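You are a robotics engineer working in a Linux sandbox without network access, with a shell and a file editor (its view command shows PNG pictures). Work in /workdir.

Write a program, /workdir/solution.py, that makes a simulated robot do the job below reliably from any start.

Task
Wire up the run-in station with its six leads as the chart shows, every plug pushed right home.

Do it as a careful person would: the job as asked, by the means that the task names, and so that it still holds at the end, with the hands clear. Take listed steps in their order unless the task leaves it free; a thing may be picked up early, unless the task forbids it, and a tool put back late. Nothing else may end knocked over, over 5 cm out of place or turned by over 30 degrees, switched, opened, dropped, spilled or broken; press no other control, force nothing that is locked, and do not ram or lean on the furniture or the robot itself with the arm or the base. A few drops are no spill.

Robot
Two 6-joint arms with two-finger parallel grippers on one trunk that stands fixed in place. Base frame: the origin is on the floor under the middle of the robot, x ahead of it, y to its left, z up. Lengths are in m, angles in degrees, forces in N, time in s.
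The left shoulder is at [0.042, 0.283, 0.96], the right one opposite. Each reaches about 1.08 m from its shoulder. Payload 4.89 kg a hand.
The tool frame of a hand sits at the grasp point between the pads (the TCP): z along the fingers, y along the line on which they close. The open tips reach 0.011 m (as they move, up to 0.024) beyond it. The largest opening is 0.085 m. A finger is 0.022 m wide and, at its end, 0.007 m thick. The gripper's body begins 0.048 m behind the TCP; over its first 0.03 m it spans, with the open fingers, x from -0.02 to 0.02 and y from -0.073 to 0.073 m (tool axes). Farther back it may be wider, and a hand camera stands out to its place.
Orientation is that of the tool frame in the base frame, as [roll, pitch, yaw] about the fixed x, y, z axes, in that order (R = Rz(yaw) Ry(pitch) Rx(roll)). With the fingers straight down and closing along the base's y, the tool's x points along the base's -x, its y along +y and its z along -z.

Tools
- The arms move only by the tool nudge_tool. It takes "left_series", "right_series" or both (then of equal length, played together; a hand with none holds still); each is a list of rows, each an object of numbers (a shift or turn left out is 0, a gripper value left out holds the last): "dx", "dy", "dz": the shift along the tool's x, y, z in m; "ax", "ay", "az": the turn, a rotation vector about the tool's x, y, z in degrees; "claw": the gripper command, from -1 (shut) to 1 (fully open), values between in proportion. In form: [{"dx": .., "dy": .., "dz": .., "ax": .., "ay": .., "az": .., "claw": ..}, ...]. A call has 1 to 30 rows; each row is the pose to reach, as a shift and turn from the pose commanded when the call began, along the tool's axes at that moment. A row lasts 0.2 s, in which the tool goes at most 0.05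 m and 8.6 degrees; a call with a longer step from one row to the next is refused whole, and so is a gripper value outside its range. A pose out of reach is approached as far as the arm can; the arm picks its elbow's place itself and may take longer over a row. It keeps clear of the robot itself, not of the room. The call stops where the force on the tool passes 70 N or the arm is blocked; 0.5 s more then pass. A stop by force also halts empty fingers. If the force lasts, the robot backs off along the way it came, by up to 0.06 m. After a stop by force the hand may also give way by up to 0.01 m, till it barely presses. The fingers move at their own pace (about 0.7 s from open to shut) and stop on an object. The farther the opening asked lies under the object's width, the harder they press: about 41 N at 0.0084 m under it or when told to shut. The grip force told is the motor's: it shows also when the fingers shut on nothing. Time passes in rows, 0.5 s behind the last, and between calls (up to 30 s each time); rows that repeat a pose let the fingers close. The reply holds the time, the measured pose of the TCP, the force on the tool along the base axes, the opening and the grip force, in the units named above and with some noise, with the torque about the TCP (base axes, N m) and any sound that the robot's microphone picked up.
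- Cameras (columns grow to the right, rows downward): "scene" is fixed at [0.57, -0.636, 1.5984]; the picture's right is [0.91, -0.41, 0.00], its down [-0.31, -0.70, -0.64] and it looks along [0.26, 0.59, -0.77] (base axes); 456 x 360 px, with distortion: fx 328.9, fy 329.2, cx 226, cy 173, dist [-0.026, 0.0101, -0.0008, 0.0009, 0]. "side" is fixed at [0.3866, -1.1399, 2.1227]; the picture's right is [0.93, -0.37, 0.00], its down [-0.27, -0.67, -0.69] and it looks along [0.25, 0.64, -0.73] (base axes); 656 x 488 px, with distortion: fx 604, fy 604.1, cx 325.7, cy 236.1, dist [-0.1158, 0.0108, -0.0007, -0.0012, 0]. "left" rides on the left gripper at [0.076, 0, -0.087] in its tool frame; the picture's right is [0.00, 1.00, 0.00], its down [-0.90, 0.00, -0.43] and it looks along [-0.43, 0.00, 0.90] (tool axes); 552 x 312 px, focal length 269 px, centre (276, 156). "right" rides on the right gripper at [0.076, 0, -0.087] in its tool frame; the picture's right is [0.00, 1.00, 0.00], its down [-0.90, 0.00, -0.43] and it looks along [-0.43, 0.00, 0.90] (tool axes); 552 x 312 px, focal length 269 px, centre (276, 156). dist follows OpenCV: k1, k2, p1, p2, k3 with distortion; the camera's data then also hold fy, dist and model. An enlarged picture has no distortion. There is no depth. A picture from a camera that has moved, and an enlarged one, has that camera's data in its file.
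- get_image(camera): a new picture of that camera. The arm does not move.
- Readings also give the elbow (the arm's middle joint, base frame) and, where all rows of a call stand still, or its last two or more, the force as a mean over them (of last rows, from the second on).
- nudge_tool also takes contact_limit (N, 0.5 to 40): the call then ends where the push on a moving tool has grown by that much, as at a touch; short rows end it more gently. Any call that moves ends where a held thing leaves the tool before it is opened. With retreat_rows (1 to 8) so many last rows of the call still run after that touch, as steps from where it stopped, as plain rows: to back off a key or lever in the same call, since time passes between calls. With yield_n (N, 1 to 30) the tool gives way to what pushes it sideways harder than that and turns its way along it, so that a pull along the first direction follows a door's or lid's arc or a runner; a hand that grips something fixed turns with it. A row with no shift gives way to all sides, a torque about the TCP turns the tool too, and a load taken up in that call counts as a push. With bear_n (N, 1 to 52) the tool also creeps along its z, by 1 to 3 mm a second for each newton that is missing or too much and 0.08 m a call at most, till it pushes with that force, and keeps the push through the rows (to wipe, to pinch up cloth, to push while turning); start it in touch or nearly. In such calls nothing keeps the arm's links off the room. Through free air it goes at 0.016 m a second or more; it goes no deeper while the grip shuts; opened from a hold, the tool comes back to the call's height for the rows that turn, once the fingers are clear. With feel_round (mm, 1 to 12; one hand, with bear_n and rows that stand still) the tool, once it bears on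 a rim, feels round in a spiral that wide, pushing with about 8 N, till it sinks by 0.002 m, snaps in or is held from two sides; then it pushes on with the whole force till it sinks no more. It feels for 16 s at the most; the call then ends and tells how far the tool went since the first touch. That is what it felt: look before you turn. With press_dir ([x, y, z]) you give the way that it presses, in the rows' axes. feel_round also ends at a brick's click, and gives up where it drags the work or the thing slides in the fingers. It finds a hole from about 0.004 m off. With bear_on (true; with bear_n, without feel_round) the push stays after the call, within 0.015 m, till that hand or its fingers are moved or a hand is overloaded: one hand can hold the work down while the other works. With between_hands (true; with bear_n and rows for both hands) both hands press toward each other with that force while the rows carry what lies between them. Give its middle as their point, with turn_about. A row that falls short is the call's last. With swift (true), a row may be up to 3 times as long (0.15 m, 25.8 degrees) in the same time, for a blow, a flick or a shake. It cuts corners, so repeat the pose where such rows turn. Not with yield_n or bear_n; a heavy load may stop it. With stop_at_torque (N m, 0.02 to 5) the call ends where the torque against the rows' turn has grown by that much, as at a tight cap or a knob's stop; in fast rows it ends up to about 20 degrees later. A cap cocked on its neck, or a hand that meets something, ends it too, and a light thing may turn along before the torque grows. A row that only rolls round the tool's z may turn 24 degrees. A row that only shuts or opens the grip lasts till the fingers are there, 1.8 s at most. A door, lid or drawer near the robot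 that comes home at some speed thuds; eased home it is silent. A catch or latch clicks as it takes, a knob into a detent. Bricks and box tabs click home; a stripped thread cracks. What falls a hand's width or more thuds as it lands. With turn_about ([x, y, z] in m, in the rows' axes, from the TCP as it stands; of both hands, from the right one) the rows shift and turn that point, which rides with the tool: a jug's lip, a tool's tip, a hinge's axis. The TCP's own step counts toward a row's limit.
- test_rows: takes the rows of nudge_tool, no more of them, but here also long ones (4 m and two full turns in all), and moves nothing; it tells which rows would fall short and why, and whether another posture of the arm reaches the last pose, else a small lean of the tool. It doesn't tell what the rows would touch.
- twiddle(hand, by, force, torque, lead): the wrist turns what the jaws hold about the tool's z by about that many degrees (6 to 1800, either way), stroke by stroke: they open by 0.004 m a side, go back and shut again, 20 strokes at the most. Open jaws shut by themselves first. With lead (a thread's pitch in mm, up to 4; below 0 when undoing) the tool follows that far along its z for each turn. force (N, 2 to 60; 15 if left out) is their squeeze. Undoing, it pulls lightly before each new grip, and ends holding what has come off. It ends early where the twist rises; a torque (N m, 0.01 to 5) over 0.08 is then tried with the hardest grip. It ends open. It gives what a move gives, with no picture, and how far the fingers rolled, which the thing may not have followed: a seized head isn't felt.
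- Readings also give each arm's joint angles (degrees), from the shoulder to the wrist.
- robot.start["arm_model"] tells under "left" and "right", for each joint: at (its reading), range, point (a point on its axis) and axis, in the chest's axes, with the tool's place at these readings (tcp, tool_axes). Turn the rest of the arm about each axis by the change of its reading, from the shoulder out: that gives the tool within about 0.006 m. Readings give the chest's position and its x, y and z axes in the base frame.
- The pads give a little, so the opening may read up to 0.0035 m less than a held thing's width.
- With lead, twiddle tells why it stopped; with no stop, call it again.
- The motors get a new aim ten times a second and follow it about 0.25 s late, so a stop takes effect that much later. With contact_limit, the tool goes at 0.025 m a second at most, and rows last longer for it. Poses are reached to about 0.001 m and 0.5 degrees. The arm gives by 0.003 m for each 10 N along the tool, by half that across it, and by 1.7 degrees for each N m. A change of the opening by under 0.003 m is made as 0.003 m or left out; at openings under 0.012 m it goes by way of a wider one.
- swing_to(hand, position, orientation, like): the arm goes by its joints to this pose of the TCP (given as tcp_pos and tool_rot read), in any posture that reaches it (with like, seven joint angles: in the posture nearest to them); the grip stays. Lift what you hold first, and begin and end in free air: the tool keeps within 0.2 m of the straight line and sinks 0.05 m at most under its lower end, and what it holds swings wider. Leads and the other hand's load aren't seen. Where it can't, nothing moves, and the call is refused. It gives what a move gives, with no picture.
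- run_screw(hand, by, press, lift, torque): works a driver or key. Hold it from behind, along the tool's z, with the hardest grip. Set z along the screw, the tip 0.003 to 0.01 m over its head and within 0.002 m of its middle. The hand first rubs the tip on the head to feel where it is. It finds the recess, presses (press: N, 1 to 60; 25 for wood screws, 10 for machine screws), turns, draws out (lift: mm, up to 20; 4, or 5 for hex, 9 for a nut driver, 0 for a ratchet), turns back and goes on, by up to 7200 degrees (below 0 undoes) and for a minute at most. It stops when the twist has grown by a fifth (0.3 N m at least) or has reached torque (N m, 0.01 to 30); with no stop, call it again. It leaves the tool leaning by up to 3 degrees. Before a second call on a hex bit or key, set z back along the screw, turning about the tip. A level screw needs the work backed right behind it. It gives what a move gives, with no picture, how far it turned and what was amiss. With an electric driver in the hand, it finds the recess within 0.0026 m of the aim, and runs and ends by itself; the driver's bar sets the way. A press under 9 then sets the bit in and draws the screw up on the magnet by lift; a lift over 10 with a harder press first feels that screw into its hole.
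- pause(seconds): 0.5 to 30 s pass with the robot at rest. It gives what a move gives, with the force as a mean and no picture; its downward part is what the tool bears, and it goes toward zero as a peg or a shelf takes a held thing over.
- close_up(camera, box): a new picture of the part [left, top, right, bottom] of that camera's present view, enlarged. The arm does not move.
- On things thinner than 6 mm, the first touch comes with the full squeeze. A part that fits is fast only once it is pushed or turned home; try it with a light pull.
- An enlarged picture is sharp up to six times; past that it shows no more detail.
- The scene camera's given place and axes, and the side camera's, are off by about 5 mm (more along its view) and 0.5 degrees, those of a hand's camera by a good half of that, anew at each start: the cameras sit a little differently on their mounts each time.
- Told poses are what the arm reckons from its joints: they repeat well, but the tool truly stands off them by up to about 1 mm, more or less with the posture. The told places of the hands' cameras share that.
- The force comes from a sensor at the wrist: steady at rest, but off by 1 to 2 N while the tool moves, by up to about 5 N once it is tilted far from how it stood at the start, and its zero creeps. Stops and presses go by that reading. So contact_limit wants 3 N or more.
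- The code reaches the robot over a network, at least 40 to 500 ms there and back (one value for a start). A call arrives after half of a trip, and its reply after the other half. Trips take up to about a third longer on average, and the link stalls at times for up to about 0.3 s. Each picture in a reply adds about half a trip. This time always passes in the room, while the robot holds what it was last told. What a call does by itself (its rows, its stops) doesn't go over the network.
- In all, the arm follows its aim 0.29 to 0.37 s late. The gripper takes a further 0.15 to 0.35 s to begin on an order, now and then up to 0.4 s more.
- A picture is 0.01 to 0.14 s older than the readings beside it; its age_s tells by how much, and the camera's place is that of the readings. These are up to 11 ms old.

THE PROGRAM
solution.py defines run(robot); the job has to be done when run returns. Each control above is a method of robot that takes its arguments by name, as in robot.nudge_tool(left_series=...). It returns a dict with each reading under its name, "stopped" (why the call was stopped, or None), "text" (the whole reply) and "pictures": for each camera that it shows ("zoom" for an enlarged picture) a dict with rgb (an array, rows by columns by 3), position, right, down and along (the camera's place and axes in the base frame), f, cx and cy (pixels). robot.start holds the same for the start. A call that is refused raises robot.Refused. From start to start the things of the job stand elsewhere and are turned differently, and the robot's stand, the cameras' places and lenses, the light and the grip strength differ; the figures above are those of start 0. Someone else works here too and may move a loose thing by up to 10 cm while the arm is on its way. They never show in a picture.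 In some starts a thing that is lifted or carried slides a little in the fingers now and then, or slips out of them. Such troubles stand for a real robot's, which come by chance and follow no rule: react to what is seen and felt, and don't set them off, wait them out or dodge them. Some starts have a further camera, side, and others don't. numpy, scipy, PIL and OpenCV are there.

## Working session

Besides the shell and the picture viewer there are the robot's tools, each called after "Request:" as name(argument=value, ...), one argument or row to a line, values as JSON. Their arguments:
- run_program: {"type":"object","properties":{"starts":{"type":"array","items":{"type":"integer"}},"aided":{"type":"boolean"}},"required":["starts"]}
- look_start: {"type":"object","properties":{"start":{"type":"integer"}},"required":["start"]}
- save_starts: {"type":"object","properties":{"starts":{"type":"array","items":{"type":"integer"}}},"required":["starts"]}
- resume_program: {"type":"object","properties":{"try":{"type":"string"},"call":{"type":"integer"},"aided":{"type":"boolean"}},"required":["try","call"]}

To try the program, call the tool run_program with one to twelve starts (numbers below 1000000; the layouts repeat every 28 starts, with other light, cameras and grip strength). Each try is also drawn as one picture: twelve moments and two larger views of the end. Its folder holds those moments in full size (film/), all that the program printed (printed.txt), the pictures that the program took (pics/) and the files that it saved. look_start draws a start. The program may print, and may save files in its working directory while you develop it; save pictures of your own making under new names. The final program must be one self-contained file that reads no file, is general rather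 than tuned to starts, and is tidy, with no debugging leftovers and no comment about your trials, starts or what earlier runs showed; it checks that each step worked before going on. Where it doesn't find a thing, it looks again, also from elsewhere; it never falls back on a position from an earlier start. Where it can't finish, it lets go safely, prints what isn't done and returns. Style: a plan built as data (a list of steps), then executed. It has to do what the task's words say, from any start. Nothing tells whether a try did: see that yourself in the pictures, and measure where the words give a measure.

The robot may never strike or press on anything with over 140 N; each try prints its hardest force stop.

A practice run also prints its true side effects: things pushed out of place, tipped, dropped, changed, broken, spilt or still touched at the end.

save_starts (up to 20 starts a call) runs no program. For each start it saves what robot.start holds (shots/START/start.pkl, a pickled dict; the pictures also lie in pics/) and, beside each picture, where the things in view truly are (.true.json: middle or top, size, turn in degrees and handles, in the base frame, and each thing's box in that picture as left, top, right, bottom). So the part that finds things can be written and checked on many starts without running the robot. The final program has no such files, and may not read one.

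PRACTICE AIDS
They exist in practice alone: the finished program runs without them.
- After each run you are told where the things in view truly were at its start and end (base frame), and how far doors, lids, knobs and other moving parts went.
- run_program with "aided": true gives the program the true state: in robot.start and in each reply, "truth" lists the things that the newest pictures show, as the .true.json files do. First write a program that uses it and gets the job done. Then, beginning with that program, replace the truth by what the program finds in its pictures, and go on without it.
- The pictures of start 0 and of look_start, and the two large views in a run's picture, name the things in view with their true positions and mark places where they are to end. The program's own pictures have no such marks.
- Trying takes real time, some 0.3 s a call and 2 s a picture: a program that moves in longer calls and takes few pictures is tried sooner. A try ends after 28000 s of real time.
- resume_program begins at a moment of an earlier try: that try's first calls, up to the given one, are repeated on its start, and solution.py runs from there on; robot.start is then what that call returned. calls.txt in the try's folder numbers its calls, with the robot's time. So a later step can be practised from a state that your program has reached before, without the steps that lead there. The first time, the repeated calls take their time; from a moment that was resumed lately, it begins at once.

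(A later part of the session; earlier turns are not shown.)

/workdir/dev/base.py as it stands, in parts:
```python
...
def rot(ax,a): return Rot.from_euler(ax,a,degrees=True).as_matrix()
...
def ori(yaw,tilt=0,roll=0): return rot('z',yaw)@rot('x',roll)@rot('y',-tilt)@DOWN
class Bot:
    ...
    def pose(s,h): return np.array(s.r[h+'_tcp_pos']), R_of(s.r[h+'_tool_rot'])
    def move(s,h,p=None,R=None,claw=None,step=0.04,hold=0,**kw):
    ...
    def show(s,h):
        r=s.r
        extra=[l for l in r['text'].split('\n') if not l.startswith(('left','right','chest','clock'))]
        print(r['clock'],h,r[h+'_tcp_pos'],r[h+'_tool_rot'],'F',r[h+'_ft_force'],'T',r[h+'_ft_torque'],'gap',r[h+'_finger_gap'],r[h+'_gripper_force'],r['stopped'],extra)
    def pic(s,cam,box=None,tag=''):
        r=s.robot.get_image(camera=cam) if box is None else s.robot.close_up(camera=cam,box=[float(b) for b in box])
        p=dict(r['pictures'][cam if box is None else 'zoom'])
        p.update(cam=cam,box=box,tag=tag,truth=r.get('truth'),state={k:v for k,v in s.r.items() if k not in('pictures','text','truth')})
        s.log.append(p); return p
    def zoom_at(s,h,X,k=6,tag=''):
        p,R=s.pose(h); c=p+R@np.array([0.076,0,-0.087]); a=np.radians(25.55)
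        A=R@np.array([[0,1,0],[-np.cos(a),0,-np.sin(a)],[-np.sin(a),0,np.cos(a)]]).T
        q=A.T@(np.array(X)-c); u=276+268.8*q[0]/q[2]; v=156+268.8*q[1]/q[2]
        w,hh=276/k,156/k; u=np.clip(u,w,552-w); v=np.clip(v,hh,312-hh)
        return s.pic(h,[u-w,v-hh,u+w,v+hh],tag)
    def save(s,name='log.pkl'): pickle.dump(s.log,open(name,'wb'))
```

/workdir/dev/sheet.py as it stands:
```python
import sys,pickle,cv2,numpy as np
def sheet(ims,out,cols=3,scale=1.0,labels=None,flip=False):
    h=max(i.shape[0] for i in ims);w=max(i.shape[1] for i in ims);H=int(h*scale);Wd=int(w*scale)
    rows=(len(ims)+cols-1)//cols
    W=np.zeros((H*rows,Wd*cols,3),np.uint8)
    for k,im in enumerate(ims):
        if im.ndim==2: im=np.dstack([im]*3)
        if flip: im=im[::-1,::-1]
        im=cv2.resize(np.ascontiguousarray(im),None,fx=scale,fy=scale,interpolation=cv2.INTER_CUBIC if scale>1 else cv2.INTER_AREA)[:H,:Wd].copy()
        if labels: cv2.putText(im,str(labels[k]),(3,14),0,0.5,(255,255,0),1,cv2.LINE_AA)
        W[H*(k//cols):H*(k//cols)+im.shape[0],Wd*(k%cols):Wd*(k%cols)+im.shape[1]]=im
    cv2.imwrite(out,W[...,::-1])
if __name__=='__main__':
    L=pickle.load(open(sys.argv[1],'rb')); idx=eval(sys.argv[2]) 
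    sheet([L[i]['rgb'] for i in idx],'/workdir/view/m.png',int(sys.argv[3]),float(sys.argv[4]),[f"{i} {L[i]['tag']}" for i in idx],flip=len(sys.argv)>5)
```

View /workdir/view/m1.png

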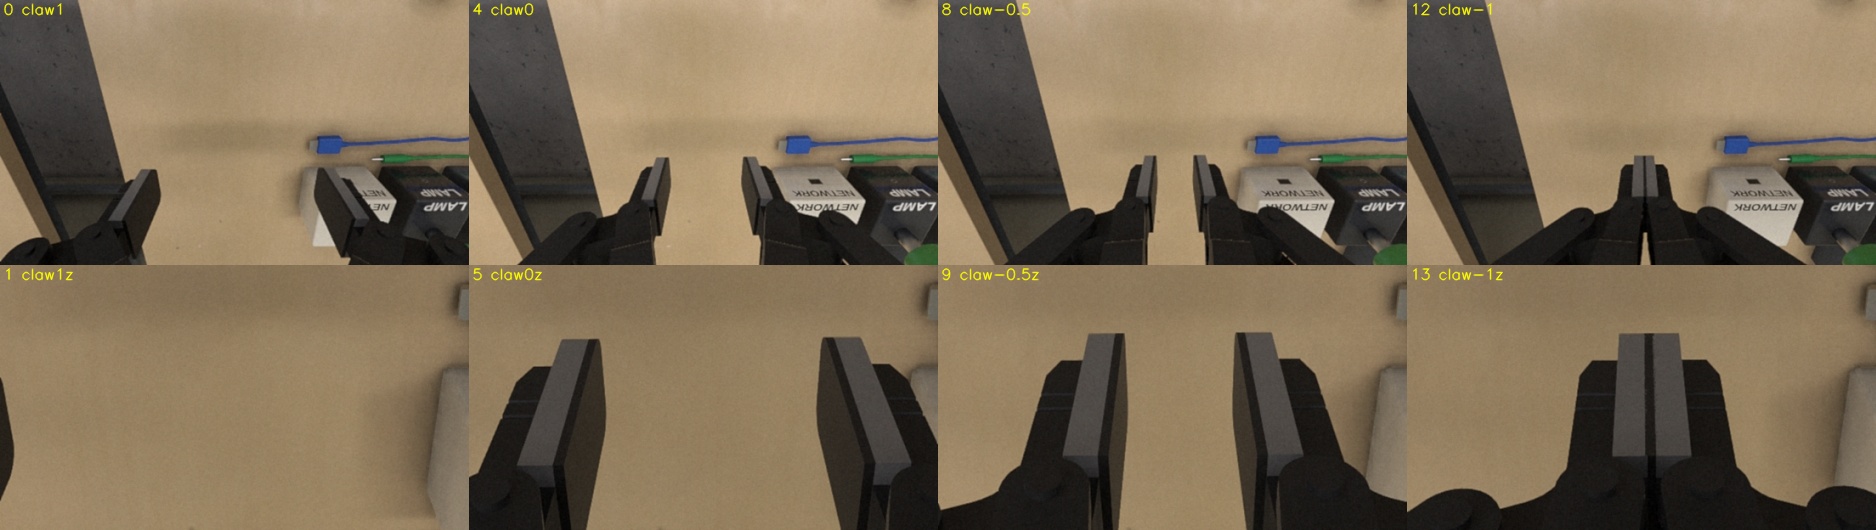

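View /workdir/view/m.png

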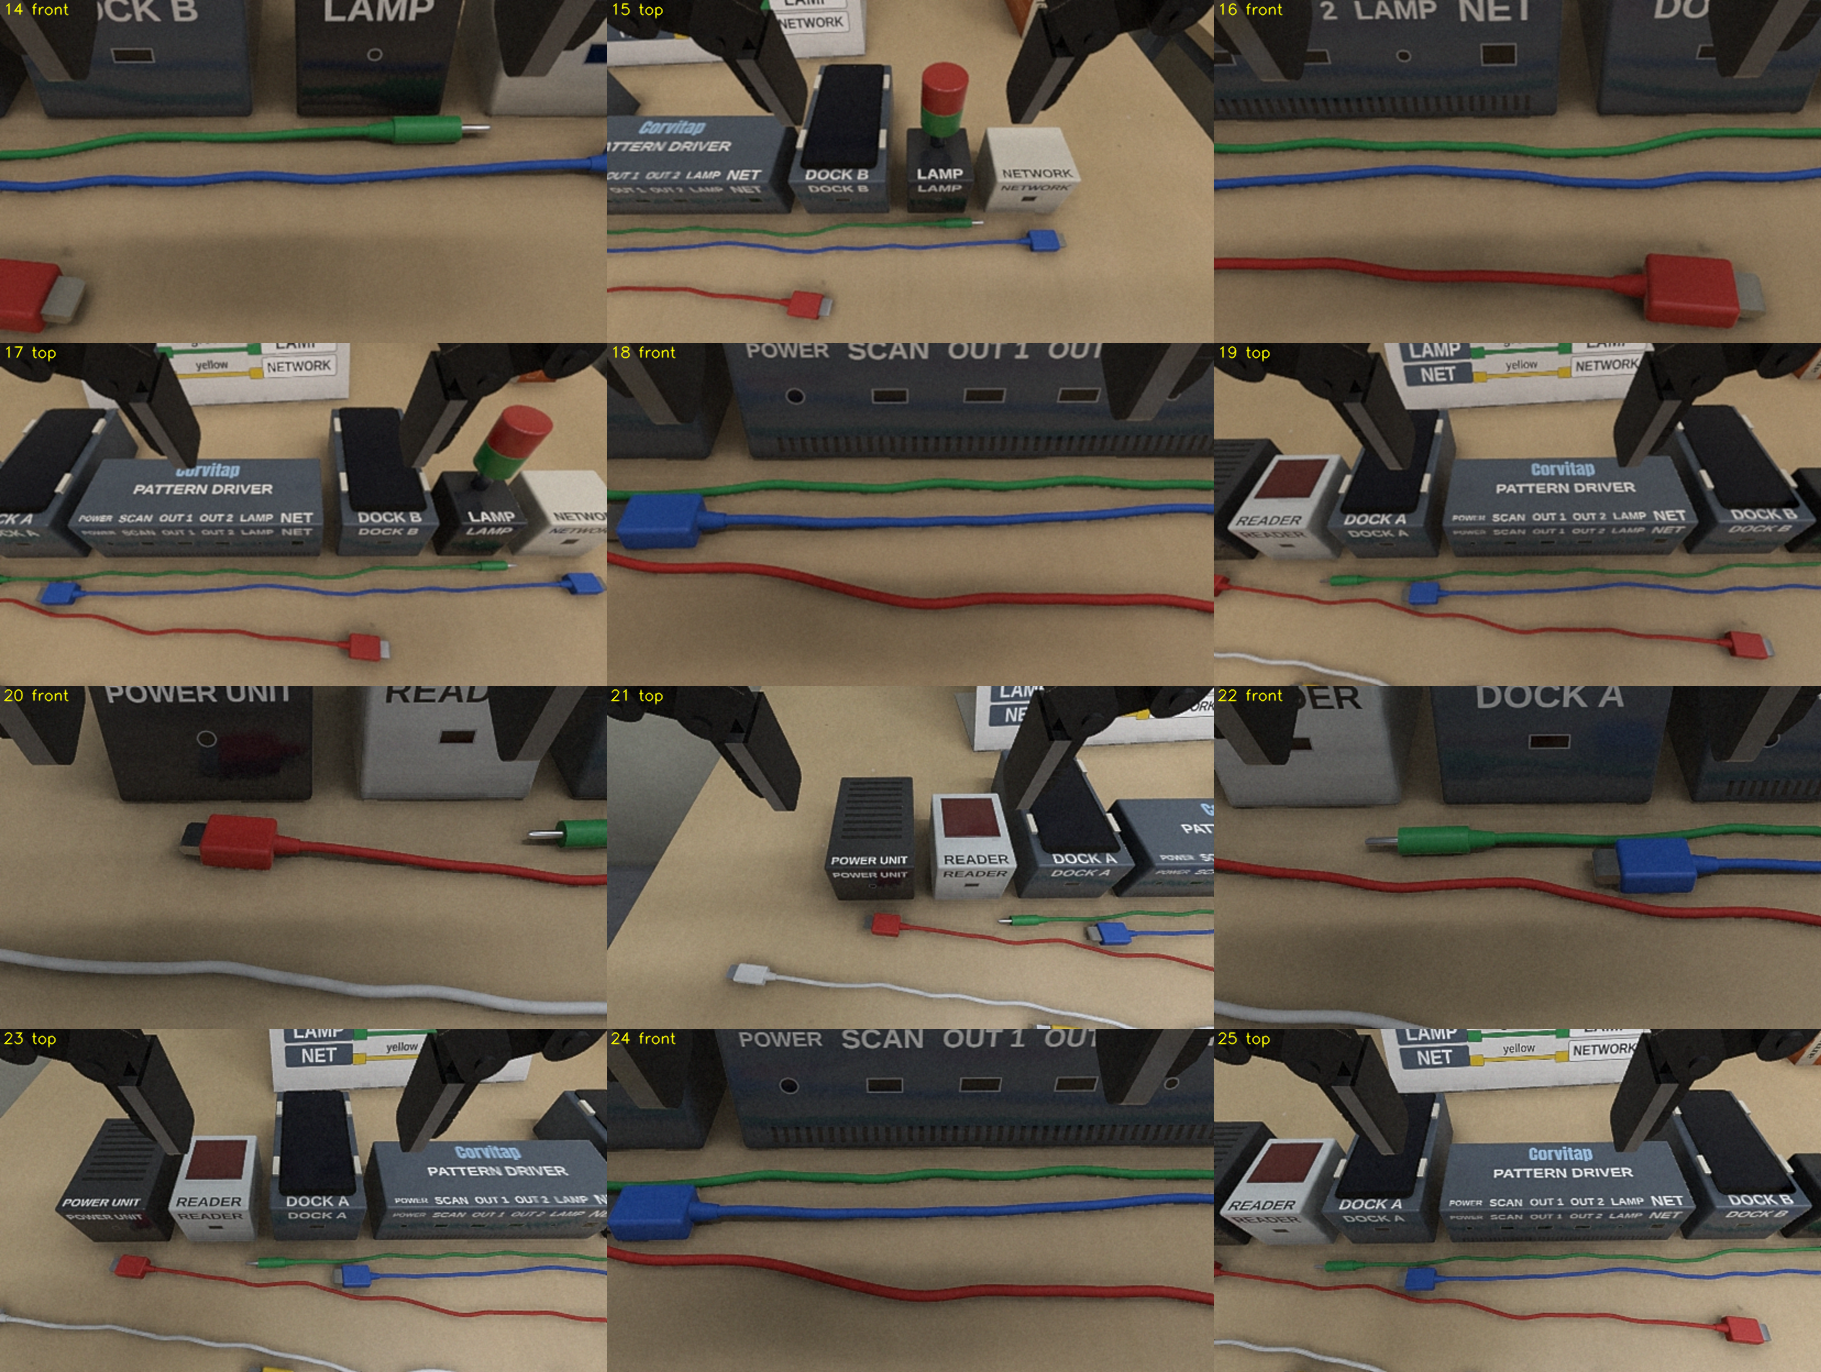

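```bash
cd /workdir; cat > dev/geo.py <<'EOF'
import numpy as np, cv2, pickle
np.set_printoptions(precision=4, suppress=True, linewidth=150)
def axes(p):
    A=np.array([p['right'],p['down'],p['along']],float); u,_,vt=np.linalg.svd(A); return u@vt
def proj(p,X):
    q=(np.asarray(X,float)-p['position'])@axes(p).T
    x=q[...,0]/q[...,2]; y=q[...,1]/q[...,2]
    if 'dist' in p:
        k1,k2,p1,p2,k3=p['dist']; r=x*x+y*y; g=1+k1*r+k2*r*r+k3*r**3
        x,y=x*g+2*p1*x*y+p2*(r+2*x*x), y*g+p1*(r+2*y*y)+2*p2*x*y
    return np.stack([p['cx']+p['f']*x,p['cy']+p.get('fy',p['f'])*y],-1)
def ray(p,uv):
    uv=np.asarray(uv,float)
    d=np.stack([(uv[...,0]-p['cx'])/p['f'],(uv[...,1]-p['cy'])/p['f'],np.ones(uv.shape[:-1])],-1)@axes(p)
    return d/np.linalg.norm(d,axis=-1,keepdims=True)
def rect(p,o,a,b,w,h,res,off=-0.5):
    i,j=np.meshgrid(np.arange(w),np.arange(h))
    X=np.array(o)+i[...,None]*res*np.array(a)+j[...,None]*res*np.array(b)
    uv=(proj(p,X)+off).astype(np.float32)
    return cv2.remap(p['rgb'],uv[...,0],uv[...,1],cv2.INTER_CUBIC)
def tri(obs):
    A=np.zeros((3,3));B=np.zeros(3)
    for p,uv in obs:
        d=ray(p,uv);M=np.eye(3)-np.outer(d,d);A+=M;B+=M@p['position']
    return np.linalg.solve(A,B)
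EOF
cat > dev/t.py <<'EOF'
from geo import *
from sheet import sheet
L=pickle.load(open('../runs/004_start0/log.pkl','rb'))
ims=[]
for i in (20,22,24,18,16,14):
    im=rect(L[i],[0.897,0.40,0.82],[0,-1,0],[0,0,-1],1800,200,0.0005)
    im=np.clip(im*1.8,0,255).astype(np.uint8)
    ims.append(im)
ims=[np.maximum(np.maximum(ims[0]*(np.arange(1800)<330)[None,:,None],ims[2]*(np.arange(1800)>600)[None,:,None]*(np.arange(1800)<900)[None,:,None]),ims[5]*(np.arange(1800)>1150)[None,:,None]).astype(np.uint8),ims[1],ims[3],ims[4]]
top=[rect(L[i],[1.08,0.40,0.805],[0,-1,0],[-1,0,0],1800,420,0.0005) for i in (23,17)]
W=np.vstack(ims+top).copy()
for x in range(0,1800,100): cv2.putText(W,f'{0.4-x*0.0005:.2f}',(x,12),0,0.4,(255,255,0)); cv2.line(W,(x,0),(x,20),(255,255,0))
cv2.imwrite('../view/m.png',W[...,::-1])
EOF
cd dev; python3 t.py
```

```text
(no output)
```

View /workdir/view/m.png

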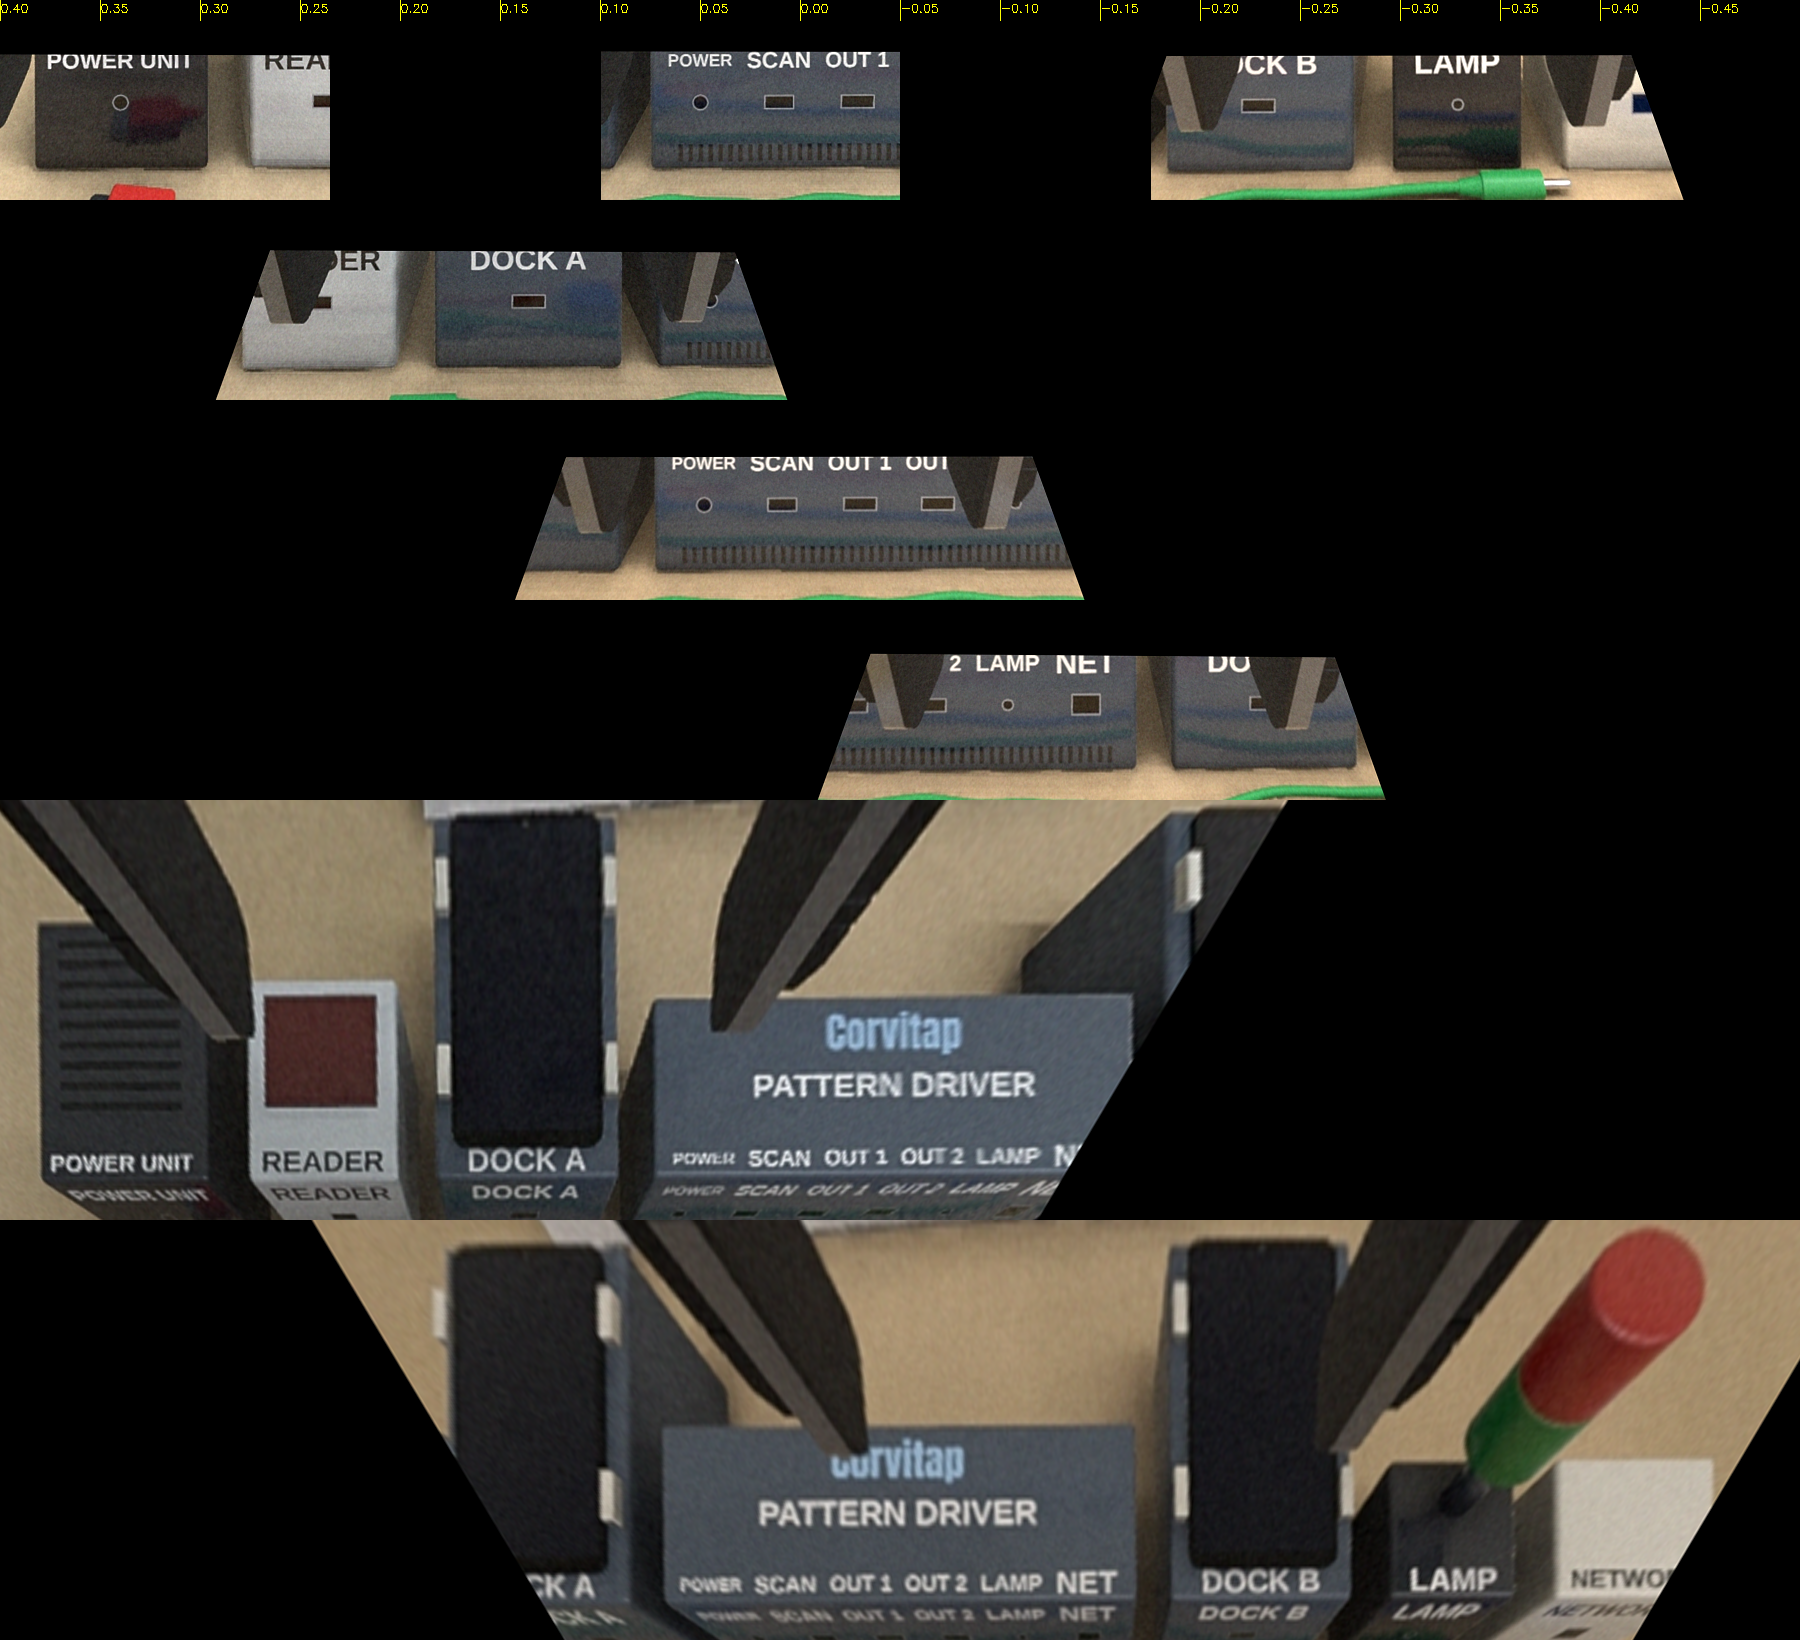

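```bash
cd /workdir; cat > dev/e2.py <<'EOF'
def run(robot):
    b=Bot(robot); t0=time.time()
    T=[t for t in robot.start['truth'] if t['name']=='red lead plug' and t['centre'][1]<0][0]
    print(T)
    c=np.array(T['centre']); yaw=T['yaw']+90; tilt=15
    R=ori(yaw-360,tilt); d=rot('z',yaw)[:,0]
    g=c-0.002*d; g[2]=0.74+0.001+0.011*np.sin(np.radians(tilt))
    p=g-0.023*R[:,2]
    b.move('right',p+[0,0,0.06],R,claw=-0.2)
    b.zoom_at('right',c,3,'pre')
    b.move('right',p+[0,0,0.008],R)
    b.move('right',p+[0,0,-0.004],R,contact_limit=5,step=0.002)
    p1,_=b.pose('right')
    b.move('right',p1+[0,0,0.001],R)
    b.zoom_at('right',c,4,'down')
    b.move('right',claw=-1)
    b.zoom_at('right',c,4,'shut')
    b.move('right',p+[0,0,0.06],R)
    R=ori(0,tilt)
    s=np.array([0.892,-0.066,0.772])
    b.move('right',s+[-0.04,0,-0.002]-0.023*R[:,2],R,hold=2)
    b.zoom_at('right',s+[-0.02,0,0],4,'front')
    b.move('left',[0.80,0.07,0.82],ori(-75,40),claw=1)
    b.pic('left',tag='side')
    b.zoom_at('left',s+[-0.025,0,0],5,'side')
    b.save()
    print('real',time.time()-t0)
EOF
cat dev/base.py dev/e2.py > solution.py
```

```text
(no output)
```

Request:
run_program(
  starts=[0],
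  aided=true,
)

```text
start 0: the program ran to its end; ended at 18 s after 14 calls; force stops 0; side effects: run red lead b is still touched; picture: runs/005_start0/film.png
truly, at the start (base frame, m): black station lead middle [0.689, 0.108, 0.743]; black lead plug middle [0.699, 0.373, 0.746], turned -2.0 degrees; black lead plug middle [0.678, -0.157, 0.746], turned 178.0 degrees; white station lead middle [0.78, 0.182, 0.742]; white lead plug middle [0.812, 0.446, 0.744], turned -7.0 degrees; white lead plug middle [0.747, -0.081, 0.744], turned 173.0 degrees; blue station lead middle [0.851, -0.172, 0.743]; blue lead plug middle [0.847, 0.094, 0.745], turned 1.0 degrees; blue lead plug middle [0.855, -0.437, 0.745], turned -179.0 degrees; red station lead middle [0.825, 0.058, 0.743]; red lead plug middle [0.859, 0.322, 0.745], turned -7.0 degrees; red lead plug middle [0.795, -0.206, 0.745], turned 173.0 degrees; green station lead middle [0.87, -0.087, 0.743]; green lead plug middle [0.862, 0.181, 0.745], turned 1.0 degrees; green lead plug middle [0.876, -0.354, 0.745], turned -179.0 degrees; yellow station lead middle [0.726, -0.096, 0.743]
truly, at the end (base frame, m): black station lead middle [0.689, 0.108, 0.743]; black lead plug middle [0.699, 0.373, 0.746], turned -2.0 degrees; black lead plug middle [0.678, -0.157, 0.746], turned 178.0 degrees; white station lead middle [0.779, 0.182, 0.742]; white lead plug middle [0.812, 0.446, 0.744], turned -7.0 degrees; white lead plug middle [0.747, -0.081, 0.744], turned 173.0 degrees; blue station lead middle [0.851, -0.172, 0.743]; blue lead plug middle [0.847, 0.094, 0.745], turned 1.0 degrees; blue lead plug middle [0.855, -0.437, 0.745], turned -179.0 degrees; red station lead middle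 [0.804, 0.095, 0.748]; red lead plug middle [0.86, 0.332, 0.745], turned 2.0 degrees; red lead plug middle [0.855, -0.065, 0.771], turned -90.0 degrees; green station lead middle [0.87, -0.087, 0.743]; green lead plug middle [0.862, 0.181, 0.746], turned 1.0 degrees; green lead plug middle [0.876, -0.354, 0.745], turned -179.0 degrees; yellow station lead middle [0.726, -0.096, 0.743]
{'name': 'red lead plug', 'centre': [0.795, -0.206, 0.745], 'size': [0.021, 0.011, 0.047], 'yaw': 173.0, 'tilt': 90, 'foot_top_z': [0.74, 0.751]}
3.5 right [0.796, -0.1975, 0.8256] [-179.9, 15.0, 82.9] F [0.5, -1.3, 0.4] T [0.15, 0.07, 0.0] gap 0.0346 0.0 None []
4.8 right [0.7955, -0.1988, 0.7746] [180.0, 15.0, 83.0] F [0.8, -1.2, 0.8] T [0.16, 0.12, 0.0] gap 0.0346 0.1 None []
7.1 right [0.7964, -0.1978, 0.7652] [180.0, 15.0, 83.0] F [0.6, -1.2, 1.2] T [0.14, 0.1, 0.01] gap 0.0346 0.1 stopped in row 7 (right hand): the force on the tool changed by as much as was asked; the commanded pose now lies on the row's line, as far along as the tool got ["stopped in row 7 (right hand): the force on the tool changed by as much as was asked; the commanded pose now lies on the row's line, as far along as the tool got"]
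8.0 right [0.7963, -0.1979, 0.7662] [180.0, 15.0, 83.0] F [0.7, -1.2, 0.7] T [0.15, 0.1, 0.0] gap 0.0346 0.2 None []
9.7 right [0.7964, -0.1979, 0.7663] [179.9, 15.0, 83.0] F [0.7, -1.4, 0.8] T [0.18, 0.1, -0.01] gap 0.0209 40.4 None []
10.9 right [0.7955, -0.1989, 0.8257] [-180.0, 15.0, 83.0] F [0.6, -1.4, 0.2] T [0.17, 0.1, 0.0] gap 0.0209 40.7 None []
14.8 right [0.8464, -0.0654, 0.7926] [179.9, 14.9, 179.9] F [-1.0, -0.2, 0.8] T [0.05, -0.11, 0.01] gap 0.0209 41.0 None []
18.1 left [0.7997, 0.0706, 0.8202] [179.9, 40.1, 104.9] F [-0.4, 1.6, 0.2] T [-0.2, -0.07, 0.01] gap 0.0851 0.0 None []
real 26.54766082763672
```

```bash
cd /workdir; python3 dev/sheet.py runs/005_start0/log.pkl "range(6)" 3 1.1 f
```

```text
(no output)
```

View /workdir/view/m.png

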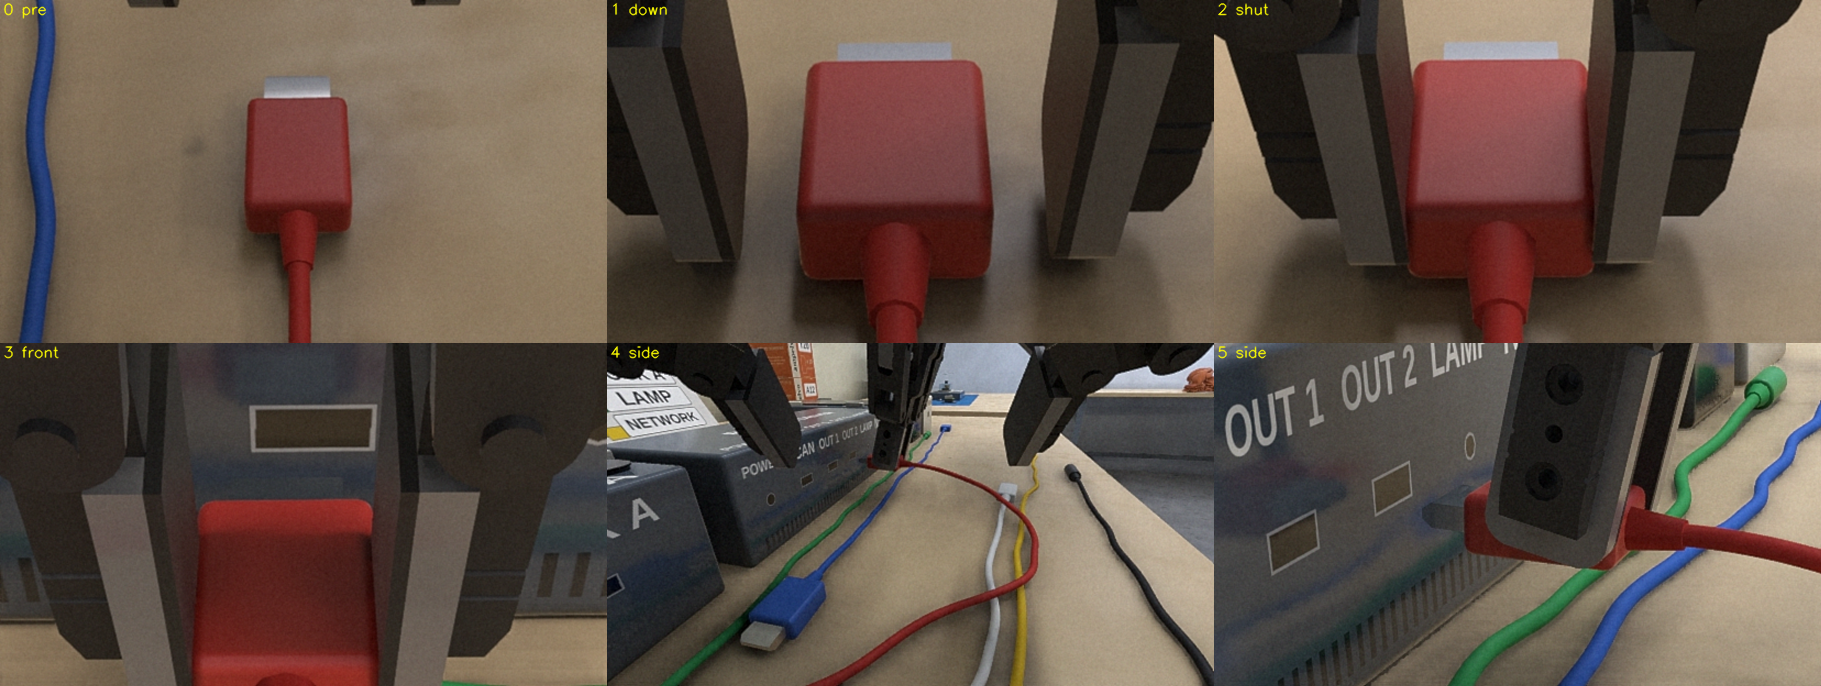

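View /workdir/runs/005_start0/film.png

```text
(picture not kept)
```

```bash
cd /workdir; cat runs/005_start0/calls.txt | tail -4; cat > dev/e3.py <<'EOF'
def run(robot):
    b=Bot(robot); t0=time.time()
    def tr(p):
        print([ (t['centre'],t['yaw'],t['tilt'],t['foot_top_z']) for t in p['truth'] if t['name']=='red lead plug'])
    s=np.array([0.892,-0.066,0.772])
    p,R=b.pose('right')
    b.move('right',p+[0.008,-0.0015,0.001],R,hold=2)
    tr(b.zoom_at('right',s+[-0.015,0,0],4,'front'))
    b.zoom_at('left',s+[-0.015,0,0],6,'side')
    for k in range(13):
        d=R.T@np.array([0.002,0,0]); row=dict(dx=d[0],dy=d[1],dz=d[2])
        b.r=robot.nudge_tool(right_series=[row]*3); b.show('right')
        if k in (4,8,12):
            tr(b.zoom_at('right',s+[-0.015,0,0],4,f'front{k}'))
            b.zoom_at('left',s+[-0.015,0,0],6,'side')
        if b.r['right_ft_force'][0]<-45: break
    b.save()
    print('real',time.time()-t0)
EOF
cat dev/base.py dev/e3.py > solution.py
```

```text
11 15.0 s close_up
12 18.1 s nudge_tool
13 18.3 s get_image
14 18.4 s close_up
```

Request:
resume_program(
  try="005_start0",
  call=14,
  aided=true,
)

```text
start 0: the program ran to its end; ended at 38 s after 22 calls; force stops 0; side effects: run red lead b is still touched; picture: runs/006_start0/film.png
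truly, at the start (base frame, m): black station lead middle [0.689, 0.108, 0.743]; black lead plug middle [0.699, 0.373, 0.746], turned -2.0 degrees; black lead plug middle [0.678, -0.157, 0.746], turned 178.0 degrees; white station lead middle [0.78, 0.182, 0.742]; white lead plug middle [0.812, 0.446, 0.744], turned -7.0 degrees; white lead plug middle [0.747, -0.081, 0.744], turned 173.0 degrees; blue station lead middle [0.851, -0.172, 0.743]; blue lead plug middle [0.847, 0.094, 0.745], turned 1.0 degrees; blue lead plug middle [0.855, -0.437, 0.745], turned -179.0 degrees; red station lead middle [0.825, 0.058, 0.743]; red lead plug middle [0.859, 0.322, 0.745], turned -7.0 degrees; red lead plug middle [0.795, -0.206, 0.745], turned 173.0 degrees; green station lead middle [0.87, -0.087, 0.743]; green lead plug middle [0.862, 0.181, 0.745], turned 1.0 degrees; green lead plug middle [0.876, -0.354, 0.745], turned -179.0 degrees; yellow station lead middle [0.726, -0.096, 0.743]
truly, at the end (base frame, m): black station lead middle [0.689, 0.108, 0.743]; black lead plug middle [0.699, 0.373, 0.746], turned -2.0 degrees; black lead plug middle [0.678, -0.157, 0.746], turned 178.0 degrees; white station lead middle [0.779, 0.182, 0.742]; white lead plug middle [0.812, 0.446, 0.744], turned -7.0 degrees; white lead plug middle [0.747, -0.081, 0.744], turned 173.0 degrees; blue station lead middle [0.851, -0.172, 0.743]; blue lead plug middle [0.847, 0.094, 0.745], turned 1.0 degrees; blue lead plug middle [0.855, -0.437, 0.745], turned -179.0 degrees; red station lead middle [0.805, 0.095, 0.747]; red lead plug middle [0.861, 0.333, 0.745], turned 3.0 degrees; red lead plug middle [0.866, -0.067, 0.769], turned -89.0 degrees; green station lead middle [0.87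, -0.087, 0.743]; green lead plug middle [0.862, 0.181, 0.746], turned 1.0 degrees; green lead plug middle [0.876, -0.354, 0.745], turned -179.0 degrees; yellow station lead middle [0.726, -0.096, 0.743]
19.8 right [0.8537, -0.0665, 0.7933] [179.9, 14.9, 179.9] F [-1.2, -0.1, 0.1] T [0.05, -0.15, 0.0] gap 0.0209 40.7 None []
[([0.861, 0.333, 0.745], 3.0, 90, [0.74, 0.751]), ([0.862, -0.066, 0.772], -90.0, 93, [0.765, 0.779])]
21.4 right [0.8559, -0.0664, 0.7934] [179.9, 14.9, 179.9] F [-1.1, 0.0, 0.6] T [0.03, -0.13, 0.0] gap 0.0209 40.8 None []
22.7 right [0.8569, -0.0669, 0.7935] [179.8, 14.8, 180.0] F [-4.4, 0.4, 0.6] T [0.06, -0.11, 0.04] gap 0.0209 40.5 None []
24.0 right [0.8571, -0.0669, 0.7937] [179.9, 14.4, 180.0] F [-10.8, -1.0, 2.0] T [0.07, -0.01, 0.05] gap 0.0209 40.8 None []
25.4 right [0.8572, -0.0669, 0.7939] [180.0, 14.1, -179.9] F [-17.9, -2.2, 3.3] T [0.01, 0.14, 0.04] gap 0.0209 41.1 None []
26.7 right [0.8573, -0.0668, 0.794] [-179.9, 13.8, -179.9] F [-22.6, -3.9, 3.7] T [-0.04, 0.2, 0.02] gap 0.0209 40.5 None []
[([0.861, 0.333, 0.745], 3.0, 90, [0.74, 0.751]), ([0.865, -0.067, 0.772], -90.0, 92, [0.766, 0.779])]
28.3 right [0.8574, -0.0668, 0.7942] [-180.0, 13.5, -179.8] F [-27.8, -3.5, 4.5] T [-0.01, 0.31, 0.05] gap 0.0209 41.2 None []
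29.6 right [0.8576, -0.0668, 0.7944] [-179.9, 13.2, -179.8] F [-35.2, -4.8, 5.6] T [-0.06, 0.44, 0.04] gap 0.0209 40.5 None []
30.9 right [0.8581, -0.067, 0.7939] [-179.8, 13.0, -179.8] F [-39.7, -6.6, 6.6] T [-0.09, 0.49, 0.01] gap 0.0213 40.7 None []
32.2 right [0.8597, -0.0667, 0.7928] [-179.8, 12.8, -179.8] F [-40.5, -6.8, 5.8] T [-0.07, 0.58, 0.04] gap 0.0209 40.9 None []
[([0.861, 0.333, 0.745], 3.0, 90, [0.74, 0.751]), ([0.866, -0.067, 0.771], -90.0, 94, [0.765, 0.778])]
33.9 right [0.8609, -0.0666, 0.7924] [-179.8, 12.7, -179.8] F [-41.6, -6.9, 4.9] T [-0.07, 0.6, 0.05] gap 0.0209 40.7 None []
35.2 right [0.8629, -0.0668, 0.7914] [-179.8, 12.7, -179.7] F [-42.0, -5.9, 4.1] T [-0.08, 0.56, 0.08] gap 0.0209 40.7 None []
36.5 right [0.8647, -0.0668, 0.7906] [-179.8, 12.6, -179.7] F [-41.5, -5.7, 2.6] T [-0.1, 0.69, 0.09] gap 0.0209 40.4 None []
37.8 right [0.8675, -0.0668, 0.7906] [-179.8, 12.7, -179.7] F [-38.7, -5.4, 0.1] T [-0.04, 0.61, 0.13] gap 0.0213 41.3 None []
[([0.861, 0.333, 0.745], 3.0, 90, [0.74, 0.751]), ([0.866, -0.067, 0.769], -89.0, 99, [0.76, 0.778])]
real 27.289304733276367
```

```bash
cd /workdir; python3 dev/sheet.py runs/006_start0/log.pkl "[0,2,6,1,3,7]" 3 1.1 f
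```

```text
(no output)
```

View /workdir/view/m.png

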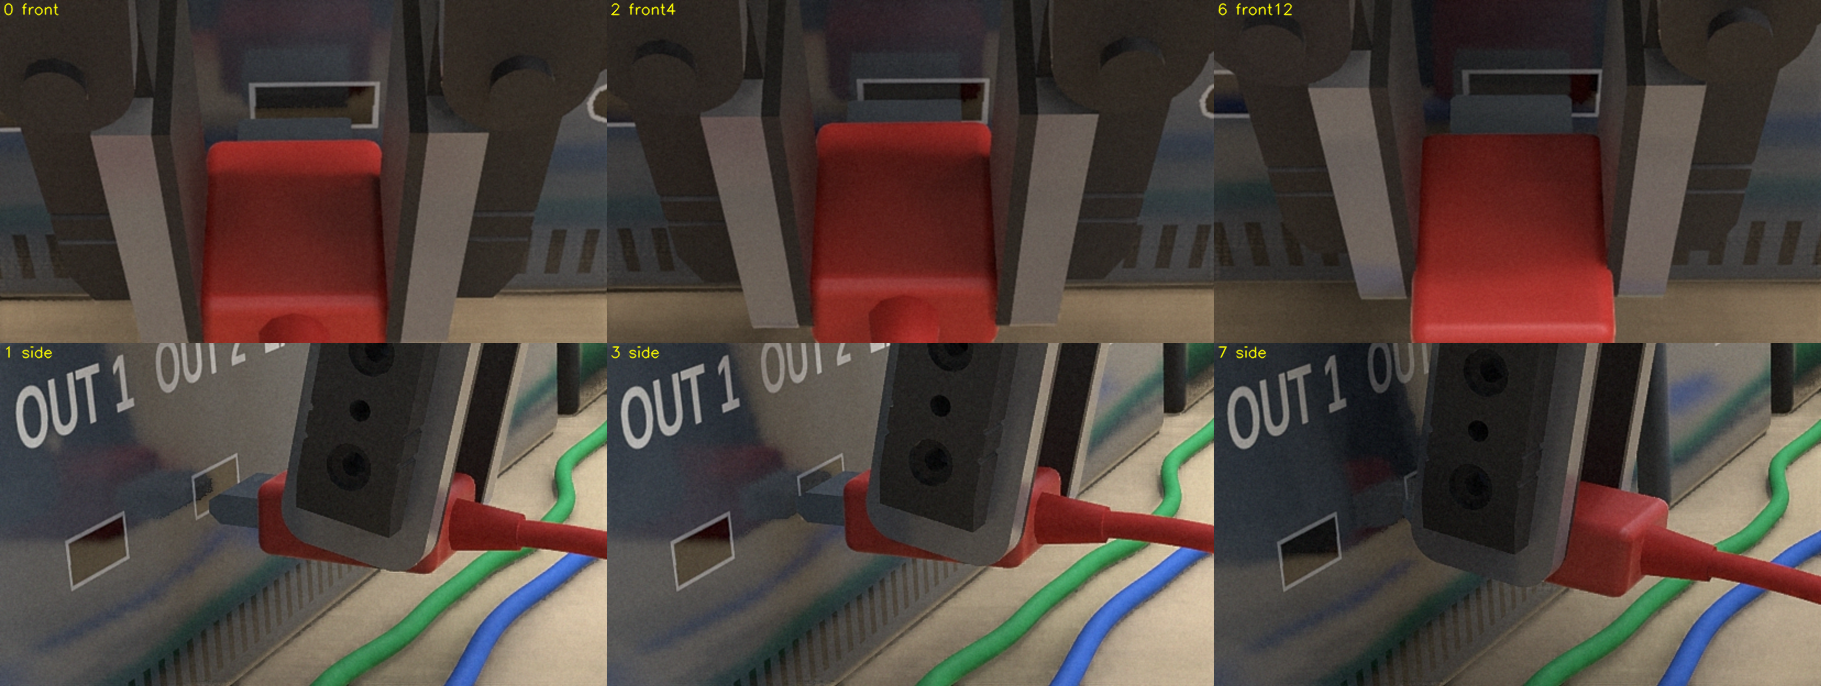

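```bash
cd /workdir; sed -i 's/p+\[0.008,-0.0015,0.001\]/p+[0.008,-0.0037,0.0005]/; s/range(13)/range(12)/; s/k in (4,8,12)/k in (3,7,11)/; s/<-45/<-34/' dev/e3.py; python3 - <<'EOF'
s=open('/workdir/dev/e3.py').read()
s=s.replace("    b.save()","""    tr(b.zoom_at('right',s+[-0.015,0,0],4,'end'))
    b.zoom_at('left',s+[-0.015,0,0],6,'side')
    for k in range(10):
        d=R.T@np.array([-0.002,0,0]); row=dict(dx=d[0],dy=d[1],dz=d[2])
        b.r=robot.nudge_tool(right_series=[row]*3); b.show('right')
    b.save()""")
open('/workdir/dev/e3.py','w').write(s)
EOF
cat dev/base.py dev/e3.py > solution.py
```

```text
(no output)
```

Request:
resume_program(
  try="005_start0",
  call=14,
  aided=true,
)

```text
start 0: the program ran to its end; ended at 50 s after 33 calls; force stops 0; side effects: run red lead b is still touched; picture: runs/007_start0/film.png
truly, at the start (base frame, m): black station lead middle [0.689, 0.108, 0.743]; black lead plug middle [0.699, 0.373, 0.746], turned -2.0 degrees; black lead plug middle [0.678, -0.157, 0.746], turned 178.0 degrees; white station lead middle [0.78, 0.182, 0.742]; white lead plug middle [0.812, 0.446, 0.744], turned -7.0 degrees; white lead plug middle [0.747, -0.081, 0.744], turned 173.0 degrees; blue station lead middle [0.851, -0.172, 0.743]; blue lead plug middle [0.847, 0.094, 0.745], turned 1.0 degrees; blue lead plug middle [0.855, -0.437, 0.745], turned -179.0 degrees; red station lead middle [0.825, 0.058, 0.743]; red lead plug middle [0.859, 0.322, 0.745], turned -7.0 degrees; red lead plug middle [0.795, -0.206, 0.745], turned 173.0 degrees; green station lead middle [0.87, -0.087, 0.743]; green lead plug middle [0.862, 0.181, 0.745], turned 1.0 degrees; green lead plug middle [0.876, -0.354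, 0.745], turned -179.0 degrees; yellow station lead middle [0.726, -0.096, 0.743]
truly, at the end (base frame, m): black station lead middle [0.689, 0.108, 0.743]; black lead plug middle [0.699, 0.373, 0.746], turned -2.0 degrees; black lead plug middle [0.678, -0.157, 0.746], turned 178.0 degrees; white station lead middle [0.779, 0.182, 0.742]; white lead plug middle [0.747, -0.081, 0.744], turned 173.0 degrees; blue station lead middle [0.851, -0.172, 0.743]; blue lead plug middle [0.847, 0.094, 0.745], turned 1.0 degrees; blue lead plug middle [0.855, -0.437, 0.745], turned -179.0 degrees; red station lead middle [0.807, 0.095, 0.748]; red lead plug middle [0.873, -0.069, 0.772], turned -90.0 degrees; green station lead middle [0.87, -0.087, 0.743]; green lead plug middle [0.876, -0.354, 0.745], turned -179.0 degrees; yellow station lead middle [0.726, -0.096, 0.743]; yellow lead plug middle [0.693, -0.362, 0.746], turned 173.0 degrees; wiring chart middle [1.265, -0.011, 0.873], turned -86.0 degrees
.9 None []
[([0.868, -0.069, 0.772], -90.0, 94, [0.765, 0.779])]
27.0 right [0.8598, -0.0687, 0.7941] [-180.0, 14.4, 179.9] F [-14.8, -2.3, 4.5] T [0.03, -0.01, -0.04] gap 0.0209 41.1 None []
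28.3 right [0.861, -0.0689, 0.7942] [179.9, 14.2, 179.9] F [-18.1, -2.5, 4.7] T [0.07, 0.12, -0.02] gap 0.0209 40.0 None []
29.6 right [0.8615, -0.0689, 0.7943] [180.0, 14.0, 179.9] F [-22.3, -4.1, 5.7] T [0.04, 0.18, -0.06] gap 0.0209 40.6 None []
30.9 right [0.8622, -0.0689, 0.7945] [179.9, 13.8, 179.9] F [-26.1, -2.9, 6.5] T [0.05, 0.22, -0.05] gap 0.0209 40.6 None []
[([0.871, -0.069, 0.773], -90.0, 93, [0.766, 0.78])]
32.5 right [0.8657, -0.0689, 0.7939] [180.0, 13.8, 179.9] F [-22.0, -2.8, 5.6] T [-0.03, 0.28, -0.08] gap 0.0209 40.8 None ['heard: snap']
33.8 right [0.8664, -0.0689, 0.794] [-180.0, 13.6, 179.9] F [-25.0, -3.4, 6.3] T [0.0, 0.4, -0.07] gap 0.0209 40.9 None []
35.2 right [0.8666, -0.0689, 0.7941] [180.0, 13.2, -180.0] F [-32.1, -4.4, 8.0] T [-0.03, 0.48, -0.06] gap 0.0209 41.1 None []
36.5 right [0.8668, -0.0689, 0.7943] [-179.9, 12.8, 179.9] F [-39.2, -6.1, 8.6] T [-0.02, 0.62, -0.11] gap 0.0209 40.8 None []
[([0.874, -0.069, 0.773], -90.0, 94, [0.766, 0.78])]
[([0.874, -0.069, 0.773], -90.0, 94, [0.766, 0.78])]
38.4 right [0.8667, -0.0689, 0.7942] [-180.0, 13.1, 179.9] F [-31.7, -4.4, 7.6] T [-0.03, 0.57, -0.09] gap 0.0209 40.9 None []
39.7 right [0.8666, -0.069, 0.7941] [180.0, 13.4, 179.9] F [-25.3, -3.2, 6.6] T [-0.02, 0.49, -0.06] gap 0.0209 41.0 None []
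41.0 right [0.8665, -0.069, 0.7939] [-180.0, 13.6, 179.9] F [-18.1, -1.6, 5.3] T [-0.04, 0.42, -0.07] gap 0.0209 40.6 None []
42.3 right [0.8664, -0.069, 0.7939] [-180.0, 13.7, 179.9] F [-15.1, -1.8, 5.5] T [-0.06, 0.38, -0.06] gap 0.0209 40.3 None []
43.6 right [0.8663, -0.069, 0.7938] [180.0, 14.0, 179.9] F [-7.1, 0.0, 4.4] T [-0.05, 0.29, -0.03] gap 0.0209 40.6 None []
45.1 right [0.8662, -0.069, 0.7937] [179.8, 14.3, 179.9] F [-0.2, 0.8, 3.1] T [0.05, 0.21, 0.01] gap 0.0209 40.8 None []
46.4 right [0.866, -0.0691, 0.7937] [179.7, 14.7, 179.9] F [6.4, 2.1, 1.5] T [0.05, 0.06, 0.05] gap 0.0209 40.6 None []
47.7 right [0.866, -0.0691, 0.7937] [179.7, 14.8, 179.9] F [9.5, 1.8, 1.2] T [0.09, 0.05, 0.05] gap 0.0209 40.8 None []
49.0 right [0.8654, -0.0692, 0.7937] [179.7, 15.3, 179.9] F [15.5, 2.6, 0.1] T [0.11, -0.17, 0.08] gap 0.0213 40.9 None []
50.3 right [0.8647, -0.0694, 0.7937] [179.6, 15.7, 179.9] F [21.6, 3.5, -1.2] T [0.16, -0.36, 0.12] gap 0.0213 40.8 None []
real 44.406683683395386
```

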